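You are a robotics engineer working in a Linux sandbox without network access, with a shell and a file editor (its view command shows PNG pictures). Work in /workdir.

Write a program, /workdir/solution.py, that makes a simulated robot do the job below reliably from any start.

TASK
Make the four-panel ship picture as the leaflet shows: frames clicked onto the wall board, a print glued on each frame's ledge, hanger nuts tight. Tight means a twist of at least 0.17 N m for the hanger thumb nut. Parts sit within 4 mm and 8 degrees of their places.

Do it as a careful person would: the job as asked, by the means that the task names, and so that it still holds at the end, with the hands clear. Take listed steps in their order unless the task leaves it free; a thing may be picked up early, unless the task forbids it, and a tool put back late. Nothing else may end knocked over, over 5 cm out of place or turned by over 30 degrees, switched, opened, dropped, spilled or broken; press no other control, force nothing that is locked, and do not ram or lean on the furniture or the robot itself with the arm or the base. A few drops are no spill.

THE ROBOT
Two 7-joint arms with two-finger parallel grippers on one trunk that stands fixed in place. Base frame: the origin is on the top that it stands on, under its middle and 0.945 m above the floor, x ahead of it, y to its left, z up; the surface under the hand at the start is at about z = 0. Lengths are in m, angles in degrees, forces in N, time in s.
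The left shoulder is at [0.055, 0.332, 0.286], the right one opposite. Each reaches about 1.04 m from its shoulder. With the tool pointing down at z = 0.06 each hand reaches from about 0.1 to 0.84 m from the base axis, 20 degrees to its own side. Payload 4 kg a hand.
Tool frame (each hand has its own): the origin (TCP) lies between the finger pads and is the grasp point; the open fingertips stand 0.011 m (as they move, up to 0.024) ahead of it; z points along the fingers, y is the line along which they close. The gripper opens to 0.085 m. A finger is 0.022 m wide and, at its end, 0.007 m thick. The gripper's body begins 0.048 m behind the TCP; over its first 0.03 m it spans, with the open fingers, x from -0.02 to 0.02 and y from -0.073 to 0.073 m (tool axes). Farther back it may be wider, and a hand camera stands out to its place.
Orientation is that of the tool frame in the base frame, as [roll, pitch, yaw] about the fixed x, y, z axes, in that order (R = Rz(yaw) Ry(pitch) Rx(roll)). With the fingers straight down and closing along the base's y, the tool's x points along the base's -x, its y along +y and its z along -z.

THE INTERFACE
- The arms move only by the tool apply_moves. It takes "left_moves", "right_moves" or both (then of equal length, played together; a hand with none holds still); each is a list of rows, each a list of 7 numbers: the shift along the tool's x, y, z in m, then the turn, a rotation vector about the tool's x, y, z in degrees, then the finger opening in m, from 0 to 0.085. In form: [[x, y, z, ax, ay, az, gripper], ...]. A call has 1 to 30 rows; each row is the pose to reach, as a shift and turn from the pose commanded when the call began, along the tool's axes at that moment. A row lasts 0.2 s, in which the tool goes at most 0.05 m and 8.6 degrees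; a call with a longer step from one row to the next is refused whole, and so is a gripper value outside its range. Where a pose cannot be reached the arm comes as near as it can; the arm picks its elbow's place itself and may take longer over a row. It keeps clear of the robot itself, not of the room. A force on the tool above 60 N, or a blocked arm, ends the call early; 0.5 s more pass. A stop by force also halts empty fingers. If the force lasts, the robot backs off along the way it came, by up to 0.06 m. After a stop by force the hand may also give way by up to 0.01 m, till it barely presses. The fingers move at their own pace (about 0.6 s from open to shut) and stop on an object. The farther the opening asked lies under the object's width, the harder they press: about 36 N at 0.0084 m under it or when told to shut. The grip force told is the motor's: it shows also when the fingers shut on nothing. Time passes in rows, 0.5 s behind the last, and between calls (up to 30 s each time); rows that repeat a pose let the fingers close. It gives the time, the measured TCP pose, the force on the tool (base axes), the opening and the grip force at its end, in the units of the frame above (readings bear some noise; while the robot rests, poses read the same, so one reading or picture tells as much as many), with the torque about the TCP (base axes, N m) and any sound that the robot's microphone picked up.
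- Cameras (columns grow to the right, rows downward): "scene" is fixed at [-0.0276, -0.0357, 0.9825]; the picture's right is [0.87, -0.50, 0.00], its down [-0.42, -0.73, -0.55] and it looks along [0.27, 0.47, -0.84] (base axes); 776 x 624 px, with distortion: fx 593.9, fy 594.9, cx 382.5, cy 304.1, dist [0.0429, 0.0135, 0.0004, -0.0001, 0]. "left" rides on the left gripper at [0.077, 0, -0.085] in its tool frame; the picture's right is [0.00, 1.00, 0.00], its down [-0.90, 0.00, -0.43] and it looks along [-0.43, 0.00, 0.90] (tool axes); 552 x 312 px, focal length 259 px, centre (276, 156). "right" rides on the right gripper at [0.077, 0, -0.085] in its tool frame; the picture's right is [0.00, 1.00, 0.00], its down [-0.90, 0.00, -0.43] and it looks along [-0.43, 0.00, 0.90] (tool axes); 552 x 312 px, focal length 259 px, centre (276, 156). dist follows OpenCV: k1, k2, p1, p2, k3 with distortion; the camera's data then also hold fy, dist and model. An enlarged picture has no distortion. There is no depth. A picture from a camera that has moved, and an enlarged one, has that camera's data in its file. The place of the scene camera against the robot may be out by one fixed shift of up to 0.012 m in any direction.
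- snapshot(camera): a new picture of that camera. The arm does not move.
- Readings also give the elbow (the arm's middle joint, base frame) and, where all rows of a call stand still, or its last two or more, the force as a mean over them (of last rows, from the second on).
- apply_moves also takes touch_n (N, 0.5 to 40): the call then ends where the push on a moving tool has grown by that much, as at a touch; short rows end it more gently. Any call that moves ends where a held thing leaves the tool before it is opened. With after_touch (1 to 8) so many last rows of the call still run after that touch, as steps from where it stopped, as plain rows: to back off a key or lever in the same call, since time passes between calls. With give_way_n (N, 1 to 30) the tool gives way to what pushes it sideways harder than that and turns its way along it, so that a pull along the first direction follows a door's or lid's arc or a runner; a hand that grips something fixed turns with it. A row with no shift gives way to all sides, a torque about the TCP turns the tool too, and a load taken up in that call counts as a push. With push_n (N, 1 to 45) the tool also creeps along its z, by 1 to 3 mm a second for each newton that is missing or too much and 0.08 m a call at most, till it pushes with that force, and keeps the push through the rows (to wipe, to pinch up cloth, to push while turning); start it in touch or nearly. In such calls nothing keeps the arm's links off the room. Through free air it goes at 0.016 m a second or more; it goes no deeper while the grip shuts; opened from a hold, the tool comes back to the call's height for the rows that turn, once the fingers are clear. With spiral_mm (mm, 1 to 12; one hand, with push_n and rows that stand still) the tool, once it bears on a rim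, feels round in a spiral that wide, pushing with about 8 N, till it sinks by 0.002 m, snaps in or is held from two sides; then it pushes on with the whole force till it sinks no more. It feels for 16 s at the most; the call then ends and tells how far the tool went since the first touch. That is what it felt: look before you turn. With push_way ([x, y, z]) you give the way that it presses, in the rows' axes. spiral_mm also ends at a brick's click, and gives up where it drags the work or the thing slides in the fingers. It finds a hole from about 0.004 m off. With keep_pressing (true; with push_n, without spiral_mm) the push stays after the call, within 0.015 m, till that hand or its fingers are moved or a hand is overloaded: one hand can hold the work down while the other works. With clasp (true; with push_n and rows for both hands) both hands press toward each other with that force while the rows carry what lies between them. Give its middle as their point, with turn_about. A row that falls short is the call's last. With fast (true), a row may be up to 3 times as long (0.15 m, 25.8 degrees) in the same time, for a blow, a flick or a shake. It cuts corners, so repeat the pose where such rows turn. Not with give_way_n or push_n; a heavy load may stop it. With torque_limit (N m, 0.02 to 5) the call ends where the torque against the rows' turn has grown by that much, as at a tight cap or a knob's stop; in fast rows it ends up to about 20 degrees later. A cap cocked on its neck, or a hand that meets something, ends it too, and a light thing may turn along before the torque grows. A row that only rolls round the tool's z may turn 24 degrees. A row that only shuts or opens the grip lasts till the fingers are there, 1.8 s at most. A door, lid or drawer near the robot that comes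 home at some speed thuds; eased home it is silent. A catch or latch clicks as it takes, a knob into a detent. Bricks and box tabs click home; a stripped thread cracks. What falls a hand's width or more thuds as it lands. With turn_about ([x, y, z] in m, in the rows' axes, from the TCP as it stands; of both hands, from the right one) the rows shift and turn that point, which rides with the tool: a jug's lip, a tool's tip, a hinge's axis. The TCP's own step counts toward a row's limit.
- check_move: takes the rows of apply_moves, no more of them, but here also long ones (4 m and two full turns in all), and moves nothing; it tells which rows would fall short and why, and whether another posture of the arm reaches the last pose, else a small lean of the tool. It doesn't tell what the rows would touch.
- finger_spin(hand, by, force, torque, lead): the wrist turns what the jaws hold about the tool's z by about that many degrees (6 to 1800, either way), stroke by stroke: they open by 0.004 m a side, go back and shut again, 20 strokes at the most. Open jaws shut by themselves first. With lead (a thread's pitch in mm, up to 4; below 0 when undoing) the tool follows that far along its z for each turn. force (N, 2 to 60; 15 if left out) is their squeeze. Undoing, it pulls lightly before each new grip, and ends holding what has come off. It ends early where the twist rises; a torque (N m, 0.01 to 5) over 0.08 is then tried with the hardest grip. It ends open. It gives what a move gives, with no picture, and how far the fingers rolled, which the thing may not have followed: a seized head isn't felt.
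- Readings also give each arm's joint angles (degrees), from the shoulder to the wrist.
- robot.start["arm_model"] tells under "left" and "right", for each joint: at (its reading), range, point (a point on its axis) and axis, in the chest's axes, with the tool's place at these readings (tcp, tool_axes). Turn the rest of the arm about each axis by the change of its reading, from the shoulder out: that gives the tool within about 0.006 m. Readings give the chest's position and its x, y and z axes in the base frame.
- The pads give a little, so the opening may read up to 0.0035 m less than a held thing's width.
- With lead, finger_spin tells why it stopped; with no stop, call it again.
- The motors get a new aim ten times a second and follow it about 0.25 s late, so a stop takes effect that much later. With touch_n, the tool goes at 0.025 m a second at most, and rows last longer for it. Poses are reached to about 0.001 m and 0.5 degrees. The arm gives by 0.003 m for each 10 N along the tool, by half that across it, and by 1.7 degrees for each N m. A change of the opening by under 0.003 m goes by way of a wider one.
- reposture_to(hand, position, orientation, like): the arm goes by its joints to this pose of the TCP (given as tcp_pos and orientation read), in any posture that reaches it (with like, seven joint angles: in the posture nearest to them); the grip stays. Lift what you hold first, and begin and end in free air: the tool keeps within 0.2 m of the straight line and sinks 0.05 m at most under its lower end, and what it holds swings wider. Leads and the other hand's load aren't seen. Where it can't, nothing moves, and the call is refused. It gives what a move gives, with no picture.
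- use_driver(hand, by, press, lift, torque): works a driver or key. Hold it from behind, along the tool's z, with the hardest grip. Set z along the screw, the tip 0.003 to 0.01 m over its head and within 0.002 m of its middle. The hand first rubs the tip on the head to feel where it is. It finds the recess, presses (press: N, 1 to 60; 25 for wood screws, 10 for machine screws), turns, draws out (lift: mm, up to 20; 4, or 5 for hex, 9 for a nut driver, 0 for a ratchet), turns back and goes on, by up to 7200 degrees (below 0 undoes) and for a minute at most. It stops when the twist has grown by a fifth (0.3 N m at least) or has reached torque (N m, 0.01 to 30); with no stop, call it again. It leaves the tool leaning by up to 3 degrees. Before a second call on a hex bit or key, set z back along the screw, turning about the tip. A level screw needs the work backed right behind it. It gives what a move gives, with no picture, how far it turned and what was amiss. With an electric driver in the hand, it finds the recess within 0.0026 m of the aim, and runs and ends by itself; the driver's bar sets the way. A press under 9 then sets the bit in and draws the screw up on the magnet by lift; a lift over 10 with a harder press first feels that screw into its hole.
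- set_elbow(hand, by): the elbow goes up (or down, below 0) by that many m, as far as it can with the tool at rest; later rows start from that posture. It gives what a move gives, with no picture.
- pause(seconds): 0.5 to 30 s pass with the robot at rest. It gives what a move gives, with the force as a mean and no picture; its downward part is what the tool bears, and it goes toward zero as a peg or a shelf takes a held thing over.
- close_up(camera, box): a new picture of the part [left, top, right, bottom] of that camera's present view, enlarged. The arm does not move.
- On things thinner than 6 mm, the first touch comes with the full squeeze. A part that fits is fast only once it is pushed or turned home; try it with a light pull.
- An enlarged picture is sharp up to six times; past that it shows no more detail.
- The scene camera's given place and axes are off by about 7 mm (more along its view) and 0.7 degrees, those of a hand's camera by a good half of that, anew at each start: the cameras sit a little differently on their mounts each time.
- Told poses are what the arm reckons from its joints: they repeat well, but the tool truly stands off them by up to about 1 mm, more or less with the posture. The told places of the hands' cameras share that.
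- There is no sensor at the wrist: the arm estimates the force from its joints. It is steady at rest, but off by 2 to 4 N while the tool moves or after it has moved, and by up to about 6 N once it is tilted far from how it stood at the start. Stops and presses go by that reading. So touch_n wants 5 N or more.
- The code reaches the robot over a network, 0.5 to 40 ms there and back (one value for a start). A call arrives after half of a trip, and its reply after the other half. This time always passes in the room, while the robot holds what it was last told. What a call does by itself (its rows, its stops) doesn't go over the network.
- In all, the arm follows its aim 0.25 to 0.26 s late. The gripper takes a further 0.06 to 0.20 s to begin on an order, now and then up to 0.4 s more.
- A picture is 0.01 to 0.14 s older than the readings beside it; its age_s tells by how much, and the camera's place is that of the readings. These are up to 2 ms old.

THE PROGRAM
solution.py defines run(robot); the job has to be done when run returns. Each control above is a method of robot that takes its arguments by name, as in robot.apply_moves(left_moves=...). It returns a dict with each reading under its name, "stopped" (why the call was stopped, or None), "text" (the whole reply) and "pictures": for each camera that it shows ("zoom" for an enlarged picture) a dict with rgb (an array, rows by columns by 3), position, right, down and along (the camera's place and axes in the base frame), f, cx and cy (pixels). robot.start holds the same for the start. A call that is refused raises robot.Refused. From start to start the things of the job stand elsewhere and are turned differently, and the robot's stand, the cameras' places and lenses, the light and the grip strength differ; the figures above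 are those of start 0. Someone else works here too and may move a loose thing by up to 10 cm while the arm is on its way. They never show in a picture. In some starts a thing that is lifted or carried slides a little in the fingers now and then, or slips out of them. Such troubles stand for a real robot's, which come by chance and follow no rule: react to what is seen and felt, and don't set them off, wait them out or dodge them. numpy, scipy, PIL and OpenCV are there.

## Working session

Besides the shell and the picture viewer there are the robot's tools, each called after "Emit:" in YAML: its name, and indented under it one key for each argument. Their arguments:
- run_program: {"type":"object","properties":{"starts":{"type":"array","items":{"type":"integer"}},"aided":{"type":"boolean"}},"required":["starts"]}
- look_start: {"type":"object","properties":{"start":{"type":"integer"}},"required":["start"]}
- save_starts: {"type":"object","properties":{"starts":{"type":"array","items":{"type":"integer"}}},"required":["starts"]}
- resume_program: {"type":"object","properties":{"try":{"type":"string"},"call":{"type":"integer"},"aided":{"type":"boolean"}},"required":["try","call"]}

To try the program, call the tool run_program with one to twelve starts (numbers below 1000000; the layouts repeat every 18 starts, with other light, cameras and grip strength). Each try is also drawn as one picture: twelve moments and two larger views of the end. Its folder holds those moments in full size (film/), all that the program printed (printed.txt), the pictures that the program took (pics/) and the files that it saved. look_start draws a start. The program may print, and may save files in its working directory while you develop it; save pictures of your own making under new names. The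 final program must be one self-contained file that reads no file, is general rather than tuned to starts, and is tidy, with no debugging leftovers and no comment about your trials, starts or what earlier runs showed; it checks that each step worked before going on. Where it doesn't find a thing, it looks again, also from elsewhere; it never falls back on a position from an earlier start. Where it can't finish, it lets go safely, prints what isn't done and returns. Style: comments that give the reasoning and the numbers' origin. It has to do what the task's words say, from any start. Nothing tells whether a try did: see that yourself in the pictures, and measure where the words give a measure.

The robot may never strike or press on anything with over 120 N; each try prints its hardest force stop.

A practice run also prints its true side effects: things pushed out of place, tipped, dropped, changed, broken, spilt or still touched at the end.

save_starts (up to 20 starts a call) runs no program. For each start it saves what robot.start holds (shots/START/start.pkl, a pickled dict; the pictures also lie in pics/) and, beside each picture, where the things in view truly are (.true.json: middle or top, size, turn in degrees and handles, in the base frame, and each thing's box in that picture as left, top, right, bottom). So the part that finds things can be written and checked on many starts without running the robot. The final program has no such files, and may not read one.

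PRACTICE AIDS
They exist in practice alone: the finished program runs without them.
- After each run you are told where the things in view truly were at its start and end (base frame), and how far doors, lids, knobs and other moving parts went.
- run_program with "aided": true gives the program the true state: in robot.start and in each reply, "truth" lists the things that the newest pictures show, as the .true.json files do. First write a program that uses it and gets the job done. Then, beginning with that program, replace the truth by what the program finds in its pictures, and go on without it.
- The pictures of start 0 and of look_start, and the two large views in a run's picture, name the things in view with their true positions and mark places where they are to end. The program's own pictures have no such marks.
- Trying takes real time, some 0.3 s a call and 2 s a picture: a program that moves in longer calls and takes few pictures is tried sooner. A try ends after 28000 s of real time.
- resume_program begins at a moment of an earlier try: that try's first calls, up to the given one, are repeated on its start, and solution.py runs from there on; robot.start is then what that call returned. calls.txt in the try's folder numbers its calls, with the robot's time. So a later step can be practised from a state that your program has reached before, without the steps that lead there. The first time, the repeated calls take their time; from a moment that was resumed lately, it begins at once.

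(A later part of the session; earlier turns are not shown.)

Emit:
run_program:
  starts: [228,229,240,241,242,243,244,245,246,247,248,249]

```text
start 228: the program ran to its end; ended at 3021 s after 1240 calls; force stops 0; side effects: none; picture: runs/050_start228/film.png
truly, at the start (base frame, m): wall board middle [0.213, -0.089, 0.015], turned -85.0 degrees; rock print middle [0.453, -0.419, 0.021], turned -90.0 degrees; bow print middle [0.289, -0.42, 0.021], turned -90.0 degrees; stern print middle [0.453, -0.509, 0.021], turned -90.0 degrees; wave print middle [0.289, -0.51, 0.021], turned -90.0 degrees; brass wall hanger middle [0.289, 0.282, 0.002], turned 90.0 degrees; small box frame middle [0.123, 0.172, 0.011], turned -99.0 degrees; small box frame middle [0.207, 0.36, 0.011], turned -80.0 degrees; small box frame middle [0.43, 0.215, 0.011], turned -83.0 degrees; small box frame middle [0.492, 0.357, 0.011], turned -1.0 degrees; hanger thumb nut middle [0.052, -0.252, 0.007], turned -155.0 degrees; hanger thumb nut middle [0.472, -0.599, 0.007], turned 156.0 degrees; fifth turn button middle [0.414, -0.737, 0.026], turned to 0.0 degrees (shut 0.0, open 110.0); print rest middle [0.371, -0.464, 0.009], turned -90.0 degrees; ship picture leaflet middle [0.533, -0.113, 0.133], turned -87.0 degrees; long walnut moulding middle [0.365, -0.739, 0.011], turned 0.0 degrees
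truly, at the end (base frame, m): wall board middle [0.213, -0.09, 0.015], turned -85.0 degrees; rock print middle [0.183, 0.042, 0.034], turned -84.0 degrees; bow print middle [0.192, -0.047, 0.034], turned -84.0 degrees; stern print middle [0.198, -0.135, 0.034], turned -84.0 degrees; wave print middle [0.208, -0.225, 0.034], turned -85.0 degrees; brass wall hanger middle [0.342, -0.237, 0.011], turned -79.0 degrees; brass wall hanger middle [0.318, -0.201, 0.016], turned -85.0 degrees; small box frame middle [0.183, 0.042, 0.025], turned 95.0 degrees; small box frame middle [0.199, -0.136, 0.025], turned -84.0 degrees; small box frame middle [0.191, -0.047, 0.025], turned -85.0 degrees; small box frame middle [0.207, -0.224, 0.025], turned -84.0 degrees; hanger thumb nut middle [0.052, -0.252, 0.007], turned -155.0 degrees; hanger thumb nut middle [0.32, -0.009, 0.012], turned 82.0 degrees; print rest middle [0.371, -0.464, 0.009], turned -90.0 degrees; long walnut moulding middle [0.365, -0.739, 0.011], turned 0.0 degrees
truly, parts that move: fifth turn button turns from 0 (shut) to 110 (open) degrees: 0 at the start, 0 to 0 on the way, 0 at the end; third turn button turns from 0 (shut) to 110 (open) degrees: 0 at the start, 0 to 0 on the way, 0 at the end; fourth turn button turns from 0 (shut) to 110 (open) degrees: 0 at the start, 0 to 0 on the way, 0 at the end; sixth turn button turns from 0 (shut) to 110 (open) degrees: 0 at the start, 0 to 0 on the way, 0 at the end
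put on hanger 2: the hanger has slipped
put on hanger 2: the hanger is not to be found
put on hanger 2: the hanger is not where it was
put on hanger 2: the hanger has slipped
put on hanger 2: the hanger is out of reach
put on hanger 2: the hanger is out of reach
put on nut 1: the nut is not between the fingers
put on nut 1: the nut is not between the fingers
put on nut 1: the right arm was stopped: stopped (right hand): the held thing left the tool; the commanded pose is now the measured one
put on nut 1: the nut is not between the fingers
put on nut 1: the nut does not sit in its place
put on nut 1: the right arm was stopped: stopped (right hand): the held thing left the tool; the commanded pose is now the measured one
put on nut 1: the nut is out of reach
put on nut 1: the nut is not between the fingers
put on nut 1: the nut is not between the fingers
put on nut 1: the nut is not between the fingers
leave the glue in its place: the left arm was stopped: stopped (left hand): the held thing left the tool; the commanded pose is now the measured one
Not done: put on nut 1; tighten nut 1; put on nut 2; tighten nut 2

start 229: the program ran to its end; ended at 2254 s after 1107 calls; force stops 0; side effects: none; picture: runs/050_start229/film.png
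truly, at the start (base frame, m): wall board middle [0.321, 0.496, 0.015], turned -90.0 degrees; rock print middle [0.477, 0.115, 0.021], turned -101.0 degrees; bow print middle [0.316, 0.147, 0.021], turned -101.0 degrees; stern print middle [0.459, 0.027, 0.021], turned -101.0 degrees; wave print middle [0.299, 0.059, 0.021], turned -101.0 degrees; brass wall hanger middle [0.14, 0.516, 0.002], turned -140.0 degrees; brass wall hanger middle [0.069, 0.68, 0.002], turned -79.0 degrees; small box frame middle [0.212, 0.834, 0.011], turned -107.0 degrees; small box frame middle [0.232, 0.991, 0.011], turned 135.0 degrees; small box frame middle [0.509, 0.818, 0.011], turned -54.0 degrees; small box frame middle [0.421, 1.004, 0.011], turned -97.0 degrees; hanger thumb nut middle [0.145, 0.456, 0.007], turned -80.0 degrees; hanger thumb nut middle [0.422, 0.243, 0.007], turned 77.0 degrees; ship picture leaflet middle [0.539, 0.5, 0.133], turned -90.0 degrees; print rest middle [0.388, 0.087, 0.009], turned -101.0 degrees; fourth turn button middle [0.336, -0.137, 0.026], turned to 0.0 degrees (shut 0.0, open 110.0)
truly, at the end (base frame, m): wall board middle [0.32, 0.497, 0.015], turned -90.0 degrees; rock print middle [0.302, 0.631, 0.034], turned -90.0 degrees; bow print middle [0.303, 0.54, 0.036], turned -90.0 degrees; stern print middle [0.302, 0.452, 0.034], turned -90.0 degrees; wave print middle [0.303, 0.363, 0.034], turned -90.0 degrees; brass wall hanger middle [0.414, 0.617, 0.016], turned -91.0 degrees; brass wall hanger middle [0.414, 0.376, 0.016], turned -91.0 degrees; small box frame middle [0.302, 0.63, 0.025], turned -90.0 degrees; small box frame middle [0.302, 0.452, 0.025], turned -90.0 degrees; small box frame middle [0.302, 0.541, 0.025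], turned -90.0 degrees; small box frame middle [0.302, 0.363, 0.025], turned -90.0 degrees; hanger thumb nut middle [0.41, 0.617, 0.025], turned 25.0 degrees; hanger thumb nut middle [0.41, 0.377, 0.025], turned 54.0 degrees; hanger rest middle [0.32, 0.732, 0.005], turned 0.0 degrees
truly, parts that move: fourth turn button turns from 0 (shut) to 110 (open) degrees: 0 at the start, 0 to 0 on the way, 0 at the end; second turn button turns from 0 (shut) to 110 (open) degrees: 0 at the start, 0 to 0 on the way, 0 at the end; first turn button turns from 0 (shut) to 110 (open) degrees: 0 at the start, 0 to 0 on the way, 0 at the end; sixth turn button turns from 0 (shut) to 110 (open) degrees: 0 at the start, 0 to 0 on the way, 0 at the end; fifth turn button turns from 0 (shut) to 110 (open) degrees: 0 at the start, 0 to 0 on the way, 0 at the end
The bow print has stuck with one end raised, 3.7 mm off its place.
put on hanger 1: the left arm was stopped: stopped (left hand): the held thing left the tool; the commanded pose is now the measured one
put on hanger 1: the left arm was stopped: stopped in row 1 (left hand): the held thing left the tool; the commanded pose is now the measured one
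put on hanger 2: the left arm was stopped: stopped (left hand): the held thing left the tool; the commanded pose is now the measured one
put on hanger 2: the hanger is not between the fingers
put on hanger 2: the hanger is not between the fingers
put on hanger 2: the hanger is not between the fingers
put on nut 2: the left arm was stopped: stopped (left hand): the held thing left the tool; the commanded pose is now the measured one
put on nut 2: the nut had to be turned over
put on nut 2: the nut had to be turned over
The ship picture is finished.

start 240: the program ran to its end; ended at 1738 s after 879 calls; force stops 0; side effects: none; picture: runs/050_start240/film.png
truly, at the start (base frame, m): wall board middle [0.18, 0.545, 0.015], turned -180.0 degrees; rock print middle [0.34, 0.162, 0.021], turned -95.0 degrees; bow print middle [0.176, 0.176, 0.021], turned -95.0 degrees; stern print middle [0.332, 0.072, 0.021], turned -95.0 degrees; wave print middle [0.169, 0.086, 0.021], turned -95.0 degrees; brass wall hanger middle [0.176, 0.692, 0.012], turned 99.0 degrees; brass wall hanger middle [0.238, 0.786, 0.002], turned -102.0 degrees; small box frame middle [0.097, 0.794, 0.011], turned -92.0 degrees; small box frame middle [0.182, 0.967, 0.011], turned -173.0 degrees; small box frame middle [0.438, 0.826, 0.011], turned -84.0 degrees; small box frame middle [0.326, 0.986, 0.011], turned 154.0 degrees; hanger thumb nut middle [0.209, 0.382, 0.007], turned 50.0 degrees; hanger thumb nut middle [0.259, 0.295, 0.007], turned -168.0 degrees; ship picture leaflet middle [0.486, 0.466, 0.133], turned -88.0 degrees; fifth turn button middle [0.365, -0.137, 0.026], turned to 0.0 degrees (shut 0.0, open 110.0); print rest middle [0.254, 0.124,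 0.009], turned -95.0 degrees
truly, at the end (base frame, m): wall board middle [0.181, 0.547, 0.015], turned 180.0 degrees; rock print middle [0.314, 0.565, 0.034], turned 179.0 degrees; bow print middle [0.225, 0.564, 0.034], turned -180.0 degrees; stern print middle [0.136, 0.565, 0.034], turned 179.0 degrees; wave print middle [0.047, 0.565, 0.034], turned 180.0 degrees; brass wall hanger middle [0.301, 0.453, 0.016], turned 179.0 degrees; brass wall hanger middle [0.06, 0.453, 0.016], turned -180.0 degrees; small box frame middle [0.225, 0.565, 0.025], turned -180.0 degrees; small box frame middle [0.136, 0.565, 0.025], turned 0.0 degrees; small box frame middle [0.314, 0.565, 0.025], turned 180.0 degrees; small box frame middle [0.047, 0.565, 0.025], turned 0.0 degrees; hanger thumb nut middle [0.301, 0.457, 0.025], turned 40.0 degrees; hanger thumb nut middle [0.061, 0.457, 0.025], turned -38.0 degrees; hanger rest middle [0.243, 0.71, 0.005], turned 11.0 degrees; ship picture leaflet middle [0.486, 0.466, 0.133], turned -88.0 degrees
truly, parts that move: fifth turn button turns from 0 (shut) to 110 (open) degrees: 0 at the start, 0 to 0 on the way, 0 at the end; second turn button turns from 0 (shut) to 110 (open) degrees: 0 at the start, 0 to 0 on the way, 0 at the end; first turn button turns from 0 (shut) to 110 (open) degrees: 0 at the start, 0 to 0 on the way, 0 at the end; sixth turn button turns from 0 (shut) to 110 (open) degrees: 0 at the start, 0 to 0 on the way, 0 at the end; fourth turn button turns from 0 (shut) to 110 (open) degrees: 0 at the start, 0 to 0 on the way, 0 at the end; third turn button turns from 0 (shut) to 110 (open) degrees: 0 at the start, 0 to 0 on the way, 0 at the end
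The ship picture is finished.

start 241: the program ran to its end; ended at 1825 s after 926 calls; force stops 0; side effects: none; picture: runs/050_start241/film.png
truly, at the start (base frame, m): wall board middle [0.298, 0.486, 0.015], turned 89.0 degrees; rock print middle [0.481, 0.169, 0.021], turned -90.0 degrees; bow print middle [0.317, 0.17, 0.021], turned -90.0 degrees; stern print middle [0.481, 0.079, 0.021], turned -90.0 degrees; wave print middle [0.317, 0.08, 0.021], turned -90.0 degrees; brass wall hanger middle [0.161, 0.737, 0.002], turned -17.0 degrees; brass wall hanger middle [0.133, 0.614, 0.002], turned -26.0 degrees; small box frame middle [0.28, 0.817, 0.011], turned -88.0 degrees; small box frame middle [0.102, 0.915, 0.011], turned -111.0 degrees; small box frame middle [0.47, 0.848, 0.011], turned -82.0 degrees; small box frame middle [0.442, 1.011, 0.011], turned -125.0 degrees; hanger thumb nut middle [0.281, 0.249, 0.007], turned -11.0 degrees; ship picture leaflet middle [0.521, 0.532, 0.133], turned -89.0 degrees; print rest middle [0.399, 0.124, 0.009], turned -90.0 degrees; small glue bottle middle [0.343, 0.247, 0.063], turned -99.0 degrees; fourth turn button middle [0.336, -0.137, 0.026], turned to 0.0 degrees (shut 0.0, open 110.0)
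truly, at the end (base frame, m): wall board middle [0.298, 0.485, 0.015], turned 89.0 degrees; rock print middle [0.314, 0.351, 0.035], turned 89.0 degrees; bow print middle [0.315, 0.441, 0.034], turned 89.0 degrees; stern print middle [0.317, 0.528, 0.034], turned 89.0 degrees; wave print middle [0.317, 0.619, 0.034], turned 89.0 degrees; brass wall hanger middle [0.206, 0.607, 0.016], turned 89.0 degrees; brass wall hanger middle [0.203, 0.367, 0.016], turned 89.0 degrees; small box frame middle [0.315, 0.352, 0.025], turned -91.0 degrees; small box frame middle [0.317, 0.53, 0.025], turned -91.0 degrees; small box frame middle [0.316, 0.441, 0.025], turned 89.0 degrees; small box frame middle [0.318, 0.619, 0.025], turned -91.0 degrees; hanger thumb nut middle [0.207, 0.366, 0.025], turned 81.0 degrees; hanger thumb nut middle [0.209, 0.606, 0.025], turned 50.0 degrees; hanger rest middle [0.32, 0.732, 0.005], turned 0.0 degrees
truly, parts that move: fourth turn button turns from 0 (shut) to 110 (open) degrees: 0 at the start, 0 to 0 on the way, 0 at the end; second turn button turns from 0 (shut) to 110 (open) degrees: 0 at the start, 0 to 0 on the way, 0 at the end; first turn button turns from 0 (shut) to 110 (open) degrees: 0 at the start, 0 to 0 on the way, 0 at the end; sixth turn button turns from 0 (shut) to 110 (open) degrees: 0 at the start, 0 to 0 on the way, 0 at the end; fifth turn button turns from 0 (shut) to 110 (open) degrees: 0 at the start, 0 to 0 on the way, 0 at the end; third turn button turns from 0 (shut) to 110 (open) degrees: 0 at the start, 0 to 0 on the way, 0 at the end
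click on frame 3: the left arm was stopped: stopped (left hand): the held thing left the tool; the commanded pose is now the measured one
put on nut 2: the left arm was stopped: stopped (left hand): the held thing left the tool; the commanded pose is now the measured one
The ship picture is finished.

start 242: the program ran to its end; ended at 1758 s after 841 calls; force stops 0; side effects: none; picture: runs/050_start242/film.png
truly, at the start (base frame, m): wall board middle [0.268, 0.45, 0.015], turned -90.0 degrees; rock print middle [0.422, 0.139, 0.021], turned -89.0 degrees; bow print middle [0.258, 0.136, 0.021], turned -89.0 degrees; stern print middle [0.424, 0.049, 0.021], turned -89.0 degrees; wave print middle [0.26, 0.046, 0.021], turned -89.0 degrees; brass wall hanger middle [0.034, 0.64, 0.002], turned -179.0 degrees; brass wall hanger middle [0.375, 0.692, 0.002], turned 67.0 degrees; small box frame middle [0.236, 0.757, 0.011], turned -97.0 degrees; small box frame middle [0.17, 0.955, 0.011], turned -136.0 degrees; small box frame middle [0.42, 0.769, 0.011], turned -90.0 degrees; small box frame middle [0.368, 0.891, 0.011], turned 65.0 degrees; hanger thumb nut middle [0.106, 0.426, 0.007], turned 14.0 degrees; hanger thumb nut middle [0.453, -0.064, 0.007], turned 114.0 degrees; print rest middle [0.341, 0.092, 0.009], turned -89.0 degrees; small glue bottle middle [0.317, 0.218, 0.063], turned -93.0 degrees; fifth turn button middle [0.365, -0.187, 0.026], turned to 0.0 degrees (shut 0.0, open 110.0)
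truly, at the end (base frame, m): wall board middle [0.268, 0.451, 0.015], turned -90.0 degrees; rock print middle [0.25, 0.585, 0.034], turned -90.0 degrees; bow print middle [0.25, 0.495, 0.034], turned -91.0 degrees; stern print middle [0.251, 0.406, 0.034], turned -90.0 degrees; wave print middle [0.25, 0.317, 0.034], turned -90.0 degrees; brass wall hanger middle [0.362, 0.331, 0.016], turned -90.0 degrees; brass wall hanger middle [0.363, 0.571, 0.016], turned -90.0 degrees; small box frame middle [0.251, 0.585, 0.025], turned -90.0 degrees; small box frame middle [0.25, 0.318, 0.025], turned -90.0 degrees; small box frame middle [0.25, 0.496, 0.025], turned -90.0 degrees; small box frame middle [0.25, 0.407, 0.025], turned 90.0 degrees; hanger thumb nut middle [0.359, 0.571, 0.025], turned 48.0 degrees; hanger thumb nut middle [0.358, 0.331, 0.025], turned 139.0 degrees; hanger rest middle [0.27, 0.682, 0.005], turned 0.0 degrees; first turn button middle [0.286, -0.373, 0.026], turned to 0.0 degrees (shut 0.0, open 110.0); long walnut moulding middle [0.315, -0.375, 0.011], turned 0.0 degrees
truly, parts that move: fifth turn button turns from 0 (shut) to 110 (open) degrees: 0 at the start, 0 to 0 on the way, 0 at the end; third turn button turns from 0 (shut) to 110 (open) degrees: 0 at the start, 0 to 0 on the way, 0 at the end; fourth turn button turns from 0 (shut) to 110 (open) degrees: 0 at the start, 0 to 0 on the way, 0 at the end; first turn button turns from 0 (shut) to 110 (open) degrees: 0 at the start, 0 to 0 on the way, 0 at the end
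The ship picture is finished.

start 243: the program ran to its end; ended at 1700 s after 880 calls; force stops 0; side effects: none; picture: runs/050_start243/film.png
truly, at the start (base frame, m): wall board middle [0.323, 0.512, 0.015], turned -89.0 degrees; rock print middle [0.445, 0.135, 0.021], turned -97.0 degrees; bow print middle [0.282, 0.154, 0.021], turned -97.0 degrees; stern print middle [0.435, 0.046, 0.021], turned -97.0 degrees; wave print middle [0.272, 0.065, 0.021], turned -97.0 degrees; brass wall hanger middle [0.162, 0.573, 0.002], turned 50.0 degrees; brass wall hanger middle [0.352, 0.737, 0.012], turned 80.0 degrees; small box frame middle [0.267, 0.864, 0.011], turned -81.0 degrees; small box frame middle [0.234, 1.014, 0.011], turned 54.0 degrees; small box frame middle [0.47, 0.811, 0.011], turned -94.0 degrees; small box frame middle [0.452, 0.965, 0.011], turned -163.0 degrees; hanger thumb nut middle [0.189, 0.362, 0.007], turned 2.0 degrees; hanger thumb nut middle [0.238, 0.259, 0.007], turned -108.0 degrees; print rest middle [0.359, 0.1, 0.009], turned -97.0 degrees; small glue bottle middle [0.368, 0.261, 0.063], turned -89.0 degrees; fourth turn button middle [0.336, -0.137, 0.026], turned to 0.0 degrees (shut 0.0, open 110.0)
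truly, at the end (base frame, m): wall board middle [0.323, 0.514, 0.015], turned -89.0 degrees; rock print middle [0.302, 0.647, 0.034], turned -89.0 degrees; bow print middle [0.305, 0.557, 0.034], turned -89.0 degrees; stern print middle [0.306, 0.469, 0.035], turned -89.0 degrees; wave print middle [0.309, 0.379, 0.034], turned -89.0 degrees; brass wall hanger middle [0.42, 0.396, 0.016], turned -88.0 degrees; brass wall hanger middle [0.414, 0.636, 0.016], turned -89.0 degrees; small box frame middle [0.302, 0.647, 0.025], turned -88.0 degrees; small box frame middle [0.309, 0.38, 0.025], turned 91.0 degrees; small box frame middle [0.304, 0.558, 0.025], turned -89.0 degrees; small box frame middle [0.307, 0.469, 0.025], turned -88.0 degrees; hanger thumb nut middle [0.41, 0.636, 0.025], turned 114.0 degrees; hanger thumb nut middle [0.416, 0.396, 0.025], turned -161.0 degrees; hanger rest middle [0.345, 0.732, 0.005], turned 2.0 degrees
truly, parts that move: fourth turn button turns from 0 (shut) to 110 (open) degrees: 0 at the start, 0 to 0 on the way, 0 at the end; second turn button turns from 0 (shut) to 110 (open) degrees: 0 at the start, 0 to 0 on the way, 0 at the end; first turn button turns from 0 (shut) to 110 (open) degrees: 0 at the start, 0 to 0 on the way, 0 at the end; sixth turn button turns from 0 (shut) to 110 (open) degrees: 0 at the start, 0 to 0 on the way, 0 at the end; fifth turn button turns from 0 (shut) to 110 (open) degrees: 0 at the start, 0 to 0 on the way, 0 at the end; third turn button turns from 0 (shut) to 110 (open) degrees: 0 at the start, 0 to 0 on the way, 0 at the end
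The ship picture is finished.

start 244: the program ran to its end; ended at 1643 s after 834 calls; force stops 0; side effects: none; picture: runs/050_start244/film.png
truly, at the start (base frame, m): wall board middle [0.315, 0.436, 0.015], turned -89.0 degrees; rock print middle [0.425, 0.13, 0.021], turned -88.0 degrees; bow print middle [0.261, 0.126, 0.021], turned -88.0 degrees; stern print middle [0.427, 0.04, 0.021], turned -88.0 degrees; wave print middle [0.263, 0.036, 0.021], turned -88.0 degrees; brass wall hanger middle [0.079, 0.658, 0.002], turned -86.0 degrees; brass wall hanger middle [0.36, 0.679, 0.012], turned 27.0 degrees; small box frame middle [0.223, 0.754, 0.011], turned -90.0 degrees; small box frame middle [0.266, 0.901, 0.011], turned -106.0 degrees; small box frame middle [0.401, 0.786, 0.011], turned -90.0 degrees; small box frame middle [0.45, 0.951, 0.011], turned 79.0 degrees; hanger thumb nut middle [0.143, 0.408, 0.007], turned -8.0 degrees; hanger thumb nut middle [0.431, -0.085, 0.007], turned 77.0 degrees; print rest middle [0.344, 0.083, 0.009], turned -88.0 degrees; small glue bottle middle [0.37, 0.21, 0.063], turned -100.0 degrees; fifth turn button middle [0.415, -0.187, 0.026], turned to 0.0 degrees (shut 0.0, open 110.0)
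truly, at the end (base frame, m): wall board middle [0.316, 0.437, 0.015], turned -89.0 degrees; rock print middle [0.296, 0.57, 0.034], turned -89.0 degrees; bow print middle [0.297, 0.482, 0.034], turned -89.0 degrees; stern print middle [0.3, 0.394, 0.034], turned -88.0 degrees; wave print middle [0.301, 0.304, 0.034], turned -88.0 degrees; brass wall hanger middle [0.412, 0.319, 0.016], turned -89.0 degrees; brass wall hanger middle [0.408, 0.559, 0.016], turned -88.0 degrees; small box frame middle [0.295, 0.57, 0.025], turned -89.0 degrees; small box frame middle [0.299, 0.392, 0.025], turned -88.0 degrees; small box frame middle [0.297, 0.481, 0.025], turned -89.0 degrees; small box frame middle [0.301, 0.303, 0.025], turned -89.0 degrees; hanger thumb nut middle [0.403, 0.559, 0.025], turned -124.0 degrees; hanger thumb nut middle [0.408, 0.319, 0.025], turned 80.0 degrees; hanger rest middle [0.297, 0.67, 0.005], turned 13.0 degrees
truly, parts that move: fifth turn button turns from 0 (shut) to 110 (open) degrees: 0 at the start, 0 to 0 on the way, 0 at the end; second turn button turns from 0 (shut) to 110 (open) degrees: 0 at the start, 0 to 0 on the way, 0 at the end; first turn button turns from 0 (shut) to 110 (open) degrees: 0 at the start, 0 to 0 on the way, 0 at the end; sixth turn button turns from 0 (shut) to 110 (open) degrees: 0 at the start, 0 to 0 on the way, 0 at the end; fourth turn button turns from 0 (shut) to 110 (open) degrees: 0 at the start, 0 to 0 on the way, 0 at the end
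The ship picture is finished.

start 245: the program ran to its end; ended at 1923 s after 941 calls; force stops 0; side effects: none; picture: runs/050_start245/film.png
truly, at the start (base frame, m): wall board middle [0.222, 0.515, 0.015], turned 1.0 degrees; rock print middle [0.429, 0.165, 0.021], turned -91.0 degrees; bow print middle [0.265, 0.169, 0.021], turned -91.0 degrees; stern print middle [0.427, 0.075, 0.021], turned -91.0 degrees; wave print middle [0.263, 0.079, 0.021], turned -91.0 degrees; brass wall hanger middle [0.224, 0.731, 0.008], turned -77.0 degrees; brass wall hanger middle [0.182, 0.673, 0.002], turned 114.0 degrees; small box frame middle [0.241, 0.815, 0.011], turned 77.0 degrees; small box frame middle [0.241, 0.98, 0.011], turned 103.0 degrees; small box frame middle [0.451, 0.82, 0.011], turned -97.0 degrees; small box frame middle [0.485, 0.982, 0.011], turned 40.0 degrees; hanger thumb nut middle [0.362, 0.34, 0.007], turned -137.0 degrees; hanger thumb nut middle [0.361, -0.053, 0.007], turned -164.0 degrees; fifth turn button middle [0.415, -0.137, 0.026], turned to 0.0 degrees (shut 0.0, open 110.0); fourth turn button middle [0.336, -0.137, 0.026], turned to 0.0 degrees (shut 0.0, open 110.0); print rest middle [0.346, 0.122, 0.009], turned -91.0 degrees
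truly, at the end (base frame, m): wall board middle [0.223, 0.514, 0.015], turned 1.0 degrees; rock print middle [0.089, 0.495, 0.034], turned 1.0 degrees; bow print middle [0.178, 0.496, 0.034], turned 0.0 degrees; stern print middle [0.267, 0.496, 0.034], turned 0.0 degrees; wave print middle [0.357, 0.497, 0.034], turned 0.0 degrees; brass wall hanger middle [0.341, 0.609, 0.016], turned 1.0 degrees; brass wall hanger middle [0.101, 0.606, 0.016], turned 0.0 degrees; small box frame middle [0.089, 0.495, 0.025], turned -179.0 degrees; small box frame middle [0.267, 0.496, 0.025], turned 0.0 degrees; small box frame middle [0.178, 0.495, 0.025], turned -179.0 degrees; small box frame middle [0.356, 0.497, 0.025], turned 1.0 degrees; hanger thumb nut middle [0.102, 0.603, 0.025], turned -146.0 degrees; hanger thumb nut middle [0.342, 0.605, 0.025], turned -58.0 degrees; hanger rest middle [0.32, 0.732, 0.005], turned 0.0 degrees
truly, parts that move: fifth turn button turns from 0 (shut) to 110 (open) degrees: 0 at the start, 0 to 0 on the way, 0 at the end; fourth turn button turns from 0 (shut) to 110 (open) degrees: 0 at the start, 0 to 0 on the way, -0 at the end; second turn button turns from 0 (shut) to 110 (open) degrees: 0 at the start, 0 to 0 on the way, 0 at the end; first turn button turns from 0 (shut) to 110 (open) degrees: 0 at the start, 0 to 0 on the way, 0 at the end; sixth turn button turns from 0 (shut) to 110 (open) degrees: 0 at the start, 0 to 0 on the way, 0 at the end; third turn button turns from 0 (shut) to 110 (open) degrees: 0 at the start, 0 to 0 on the way, 0 at the end
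put on nut 2: the left arm was stopped: stopped (left hand): the held thing left the tool; the commanded pose is now the measured one
put on nut 2: the nut was upside down
put on nut 2: the nut had to be turned over
The ship picture is finished.

start 246: the program ran to its end; ended at 1821 s after 923 calls; force stops 0; side effects: none; picture: runs/050_start246/film.png
truly, at the start (base frame, m): wall board middle [0.213, -0.089, 0.015], turned -85.0 degrees; rock print middle [0.453, -0.419, 0.021], turned -90.0 degrees; bow print middle [0.289, -0.42, 0.021], turned -90.0 degrees; stern print middle [0.453, -0.509, 0.021], turned -90.0 degrees; wave print middle [0.289, -0.51, 0.021], turned -90.0 degrees; brass wall hanger middle [0.289, 0.282, 0.002], turned 90.0 degrees; brass wall hanger middle [0.336, 0.135, 0.012], turned -92.0 degrees; small box frame middle [0.123, 0.172, 0.011], turned -99.0 degrees; small box frame middle [0.207, 0.36, 0.011], turned -80.0 degrees; small box frame middle [0.43, 0.215, 0.011], turned -83.0 degrees; small box frame middle [0.492, 0.357, 0.011], turned -1.0 degrees; hanger thumb nut middle [0.052, -0.252, 0.007], turned -155.0 degrees; hanger thumb nut middle [0.472, -0.599, 0.007], turned 156.0 degrees; ship picture leaflet middle [0.533, -0.113, 0.133], turned -87.0 degrees; small glue bottle middle [0.368, -0.218, 0.063], turned -82.0 degrees; print rest middle [0.371, -0.464, 0.009], turned -90.0 degrees
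truly, at the end (base frame, m): wall board middle [0.212, -0.089, 0.015], turned -85.0 degrees; rock print middle [0.183, 0.042, 0.034], turned -84.0 degrees; bow print middle [0.19, -0.047, 0.034], turned -85.0 degrees; stern print middle [0.199, -0.135, 0.034], turned -84.0 degrees; wave print middle [0.207, -0.224, 0.034], turned -85.0 degrees; brass wall hanger middle [0.317, -0.2, 0.016], turned -84.0 degrees; small box frame middle [0.182, 0.042, 0.025], turned 96.0 degrees; small box frame middle [0.199, -0.135, 0.025], turned 96.0 degrees; small box frame middle [0.19, -0.047, 0.025], turned -84.0 degrees; small box frame middle [0.207, -0.224, 0.025], turned -85.0 degrees; hanger thumb nut middle [0.052, -0.252, 0.007], turned -155.0 degrees; hanger thumb nut middle [0.472, -0.599, 0.007], turned 156.0 degrees; fourth turn button middle [0.335, -0.737, 0.026], turned to 0.0 degrees (shut 0.0, open 110.0); print rest middle [0.371, -0.464, 0.009], turned -90.0 degrees; long walnut moulding middle [0.365, -0.739, 0.011], turned 0.0 degrees
truly, parts that move: fourth turn button turns from 0 (shut) to 110 (open) degrees: 0 at the start, 0 to 0 on the way, 0 at the end; fifth turn button turns from 0 (shut) to 110 (open) degrees: 0 at the start, 0 to 0 on the way, 0 at the end
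glue on the rock print: the left arm was stopped: stopped (left hand): the held thing left the tool; the commanded pose is now the measured one
glue on the rock print: the nozzle missed the ledge
put on nut 1: the nut is not between the fingers
put on nut 1: the nut is not between the fingers
put on nut 1: the nut is not between the fingers
put on nut 1: the nut is not between the fingers
put on nut 1: the nut is not between the fingers
put on nut 1: the nut is not between the fingers
put on nut 1: the nut is not between the fingers
put on nut 1: the nut is not between the fingers
put on nut 1: the nut is not between the fingers
put on nut 1: the nut is not between the fingers
Not done: put on nut 1; tighten nut 1; put on nut 2; tighten nut 2

start 247: the program ran to its end; ended at 2020 s after 1011 calls; force stops 0; side effects: none; picture: runs/050_start247/film.png
truly, at the start (base frame, m): wall board middle [0.321, 0.496, 0.015], turned -90.0 degrees; rock print middle [0.477, 0.115, 0.021], turned -101.0 degrees; bow print middle [0.316, 0.147, 0.021], turned -101.0 degrees; stern print middle [0.459, 0.027, 0.021], turned -101.0 degrees; wave print middle [0.299, 0.059, 0.021], turned -101.0 degrees; brass wall hanger middle [0.14, 0.516, 0.002], turned -140.0 degrees; brass wall hanger middle [0.069, 0.68, 0.002], turned -79.0 degrees; small box frame middle [0.212, 0.834, 0.011], turned -107.0 degrees; small box frame middle [0.232, 0.991, 0.011], turned 135.0 degrees; small box frame middle [0.509, 0.818, 0.011], turned -54.0 degrees; small box frame middle [0.421, 1.004, 0.011], turned -97.0 degrees; hanger thumb nut middle [0.145, 0.456, 0.007], turned -80.0 degrees; hanger thumb nut middle [0.422, 0.243, 0.007], turned 77.0 degrees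; ship picture leaflet middle [0.539, 0.5, 0.133], turned -90.0 degrees; print rest middle [0.388, 0.087, 0.009], turned -101.0 degrees; small glue bottle middle [0.36, 0.259, 0.063], turned -55.0 degrees
truly, at the end (base frame, m): wall board middle [0.322, 0.495, 0.015], turned -90.0 degrees; rock print middle [0.304, 0.628, 0.036], turned -90.0 degrees; bow print middle [0.304, 0.539, 0.034], turned -90.0 degrees; stern print middle [0.304, 0.449, 0.034], turned -90.0 degrees; wave print middle [0.305, 0.36, 0.034], turned -90.0 degrees; brass wall hanger middle [0.416, 0.616, 0.016], turned -90.0 degrees; brass wall hanger middle [0.417, 0.375, 0.016], turned -90.0 degrees; small box frame middle [0.303, 0.628, 0.025], turned -90.0 degrees; small box frame middle [0.305, 0.45, 0.025], turned -90.0 degrees; small box frame middle [0.304, 0.539, 0.025], turned -90.0 degrees; small box frame middle [0.305, 0.361, 0.025], turned -89.0 degrees; hanger thumb nut middle [0.411, 0.616, 0.025], turned -2.0 degrees; hanger thumb nut middle [0.413, 0.376, 0.025], turned -152.0 degrees; hanger rest middle [0.32, 0.732, 0.005], turned 0.0 degrees
truly, parts that move: second turn button turns from 0 (shut) to 110 (open) degrees: 0 at the start, 0 to 0 on the way, 0 at the end; fourth turn button turns from 0 (shut) to 110 (open) degrees: 0 at the start, 0 to 0 on the way, 0 at the end; sixth turn button turns from 0 (shut) to 110 (open) degrees: 0 at the start, 0 to 0 on the way, 0 at the end; fifth turn button turns from 0 (shut) to 110 (open) degrees: 0 at the start, 0 to 0 on the way, 0 at the end; third turn button turns from 0 (shut) to 110 (open) degrees: 0 at the start, 0 to 0 on the way, 0 at the end
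put on hanger 2: the hanger is not between the fingers
put on hanger 2: the hanger is not between the fingers
put on hanger 2: the hanger is not between the fingers
put on hanger 2: the hanger is not between the fingers
put on hanger 2: the hanger is not between the fingers
put on hanger 2: the hanger is not between the fingers
put on hanger 2: the hanger is not between the fingers
put on hanger 2: the hanger is not between the fingers
The ship picture is finished.

start 248: the program ran to its end; ended at 1748 s after 847 calls; force stops 0; side effects: none; picture: runs/050_start248/film.png
truly, at the start (base frame, m): wall board middle [0.324, 0.198, 0.015], turned -91.0 degrees; rock print middle [0.416, -0.173, 0.021], turned -86.0 degrees; bow print middle [0.252, -0.184, 0.021], turned -86.0 degrees; stern print middle [0.422, -0.262, 0.021], turned -86.0 degrees; wave print middle [0.258, -0.274, 0.021], turned -86.0 degrees; brass wall hanger middle [0.151, 0.414, 0.002], turned -6.0 degrees; brass wall hanger middle [0.318, 0.441, 0.012], turned -91.0 degrees; small box frame middle [0.28, 0.517, 0.011], turned -88.0 degrees; small box frame middle [0.224, 0.682, 0.011], turned -52.0 degrees; small box frame middle [0.472, 0.537, 0.011], turned -90.0 degrees; small box frame middle [0.414, 0.703, 0.011], turned -21.0 degrees; hanger thumb nut middle [0.203, -0.034, 0.007], turned 120.0 degrees; hanger thumb nut middle [0.093, 0.1, 0.007], turned -35.0 degrees; small glue bottle middle [0.418, -0.06, 0.063], turned -85.0 degrees; ship picture leaflet middle [0.541, 0.207, 0.133], turned -90.0 degrees; hanger rest middle [0.275, 0.442, 0.005], turned -1.0 degrees
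truly, at the end (base frame, m): wall board middle [0.324, 0.198, 0.015], turned -91.0 degrees; rock print middle [0.308, 0.332, 0.034], turned -91.0 degrees; bow print middle [0.307, 0.243, 0.034], turned -90.0 degrees; stern print middle [0.305, 0.154, 0.034], turned -90.0 degrees; wave print middle [0.304, 0.065, 0.034], turned -90.0 degrees; brass wall hanger middle [0.416, 0.31, 0.025], turned -175.0 degrees; brass wall hanger middle [0.421, 0.331, 0.016], turned 79.0 degrees; small box frame middle [0.308, 0.332, 0.025], turned -91.0 degrees; small box frame middle [0.305, 0.154, 0.025], turned -91.0 degrees; small box frame middle [0.306, 0.243, 0.025], turned -91.0 degrees; small box frame middle [0.303, 0.065, 0.025], turned -91.0 degrees; hanger thumb nut middle [0.203, -0.034, 0.007], turned 120.0 degrees; hanger rest middle [0.275, 0.442, 0.005], turned -1.0 degrees; short walnut moulding middle [0.365, -0.563, 0.011], turned 0.0 degrees; third turn button middle [0.375, -0.499, 0.026], turned to 0.0 degrees (shut 0.0, open 110.0); long walnut moulding middle [0.365, -0.625, 0.011], turned 0.0 degrees
truly, parts that move: fifth turn button turns from 0 (shut) to 110 (open) degrees: 0 at the start, 0 to 0 on the way, 0 at the end; fourth turn button turns from 0 (shut) to 110 (open) degrees: 0 at the start, 0 to 0 on the way, 0 at the end; first turn button turns from 0 (shut) to 110 (open) degrees: 0 at the start, 0 to 0 on the way, 0 at the end; sixth turn button turns from 0 (shut) to 110 (open) degrees: 0 at the start, 0 to 0 on the way, 0 at the end; third turn button turns from 0 (shut) to 110 (open) degrees: 0 at the start, 0 to 0 on the way, 0 at the end
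click on frame 1: the frame is not where it was
put on hanger 1: the hanger has slipped
put on hanger 1: the hanger does not go home
put on hanger 1: the hanger has slipped
put on hanger 1: the fingers met something by the hanger
put on hanger 1: the fingers met something by the hanger
put on hanger 1: the fingers met something by the hanger
put on hanger 1: the fingers met something by the hanger
put on hanger 1: the fingers met something by the hanger
put on hanger 1: the fingers met something by the hanger
put on hanger 1: the fingers met something by the hanger
Not done: put on hanger 1; put on hanger 2; put on nut 1; tighten nut 1; put on nut 2; tighten nut 2

start 249: the program ran to its end; ended at 1618 s after 825 calls; force stops 0; side effects: none; picture: runs/050_start249/film.png
truly, at the start (base frame, m): wall board middle [0.317, 0.49, 0.015], turned -91.0 degrees; rock print middle [0.457, 0.175, 0.021], turned -90.0 degrees; bow print middle [0.293, 0.175, 0.021], turned -90.0 degrees; stern print middle [0.457, 0.085, 0.021], turned -90.0 degrees; wave print middle [0.293, 0.085, 0.021], turned -90.0 degrees; brass wall hanger middle [0.117, 0.559, 0.002], turned -161.0 degrees; brass wall hanger middle [0.096, 0.632, 0.002], turned -23.0 degrees; small box frame middle [0.215, 0.83, 0.011], turned -78.0 degrees; small box frame middle [0.277, 0.984, 0.011], turned -12.0 degrees; small box frame middle [0.456, 0.814, 0.011], turned -93.0 degrees; small box frame middle [0.474, 0.993, 0.011], turned -164.0 degrees; hanger thumb nut middle [0.156, 0.358, 0.007], turned -106.0 degrees; hanger thumb nut middle [0.458, 0.002, 0.007], turned -66.0 degrees; print rest middle [0.375, 0.13, 0.009], turned -90.0 degrees; fifth turn button middle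 [0.415, -0.137, 0.026], turned to 0.0 degrees (shut 0.0, open 110.0); fourth turn button middle [0.336, -0.137, 0.026], turned to 0.0 degrees (shut 0.0, open 110.0)
truly, at the end (base frame, m): wall board middle [0.317, 0.489, 0.015], turned -92.0 degrees; rock print middle [0.303, 0.623, 0.034], turned -92.0 degrees; bow print middle [0.3, 0.535, 0.034], turned -92.0 degrees; stern print middle [0.298, 0.445, 0.034], turned -91.0 degrees; wave print middle [0.295, 0.357, 0.034], turned -92.0 degrees; brass wall hanger middle [0.414, 0.607, 0.016], turned -92.0 degrees; brass wall hanger middle [0.408, 0.367, 0.016], turned -91.0 degrees; small box frame middle [0.303, 0.623, 0.025], turned -91.0 degrees; small box frame middle [0.298, 0.445, 0.025], turned 89.0 degrees; small box frame middle [0.3, 0.534, 0.025], turned -92.0 degrees; small box frame middle [0.295, 0.356, 0.025], turned -92.0 degrees; hanger thumb nut middle [0.404, 0.367, 0.025], turned -9.0 degrees; hanger rest middle [0.32, 0.732, 0.005], turned 0.0 degrees
truly, parts that move: fifth turn button turns from 0 (shut) to 110 (open) degrees: 0 at the start, 0 to 0 on the way, 0 at the end; fourth turn button turns from 0 (shut) to 110 (open) degrees: 0 at the start, 0 to 0 on the way, 0 at the end; second turn button turns from 0 (shut) to 110 (open) degrees: 0 at the start, 0 to 0 on the way, 0 at the end; sixth turn button turns from 0 (shut) to 110 (open) degrees: 0 at the start, 0 to 0 on the way, 0 at the end; third turn button turns from 0 (shut) to 110 (open) degrees: 0 at the start, 0 to 0 on the way, 0 at the end
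The ship picture is finished.
```

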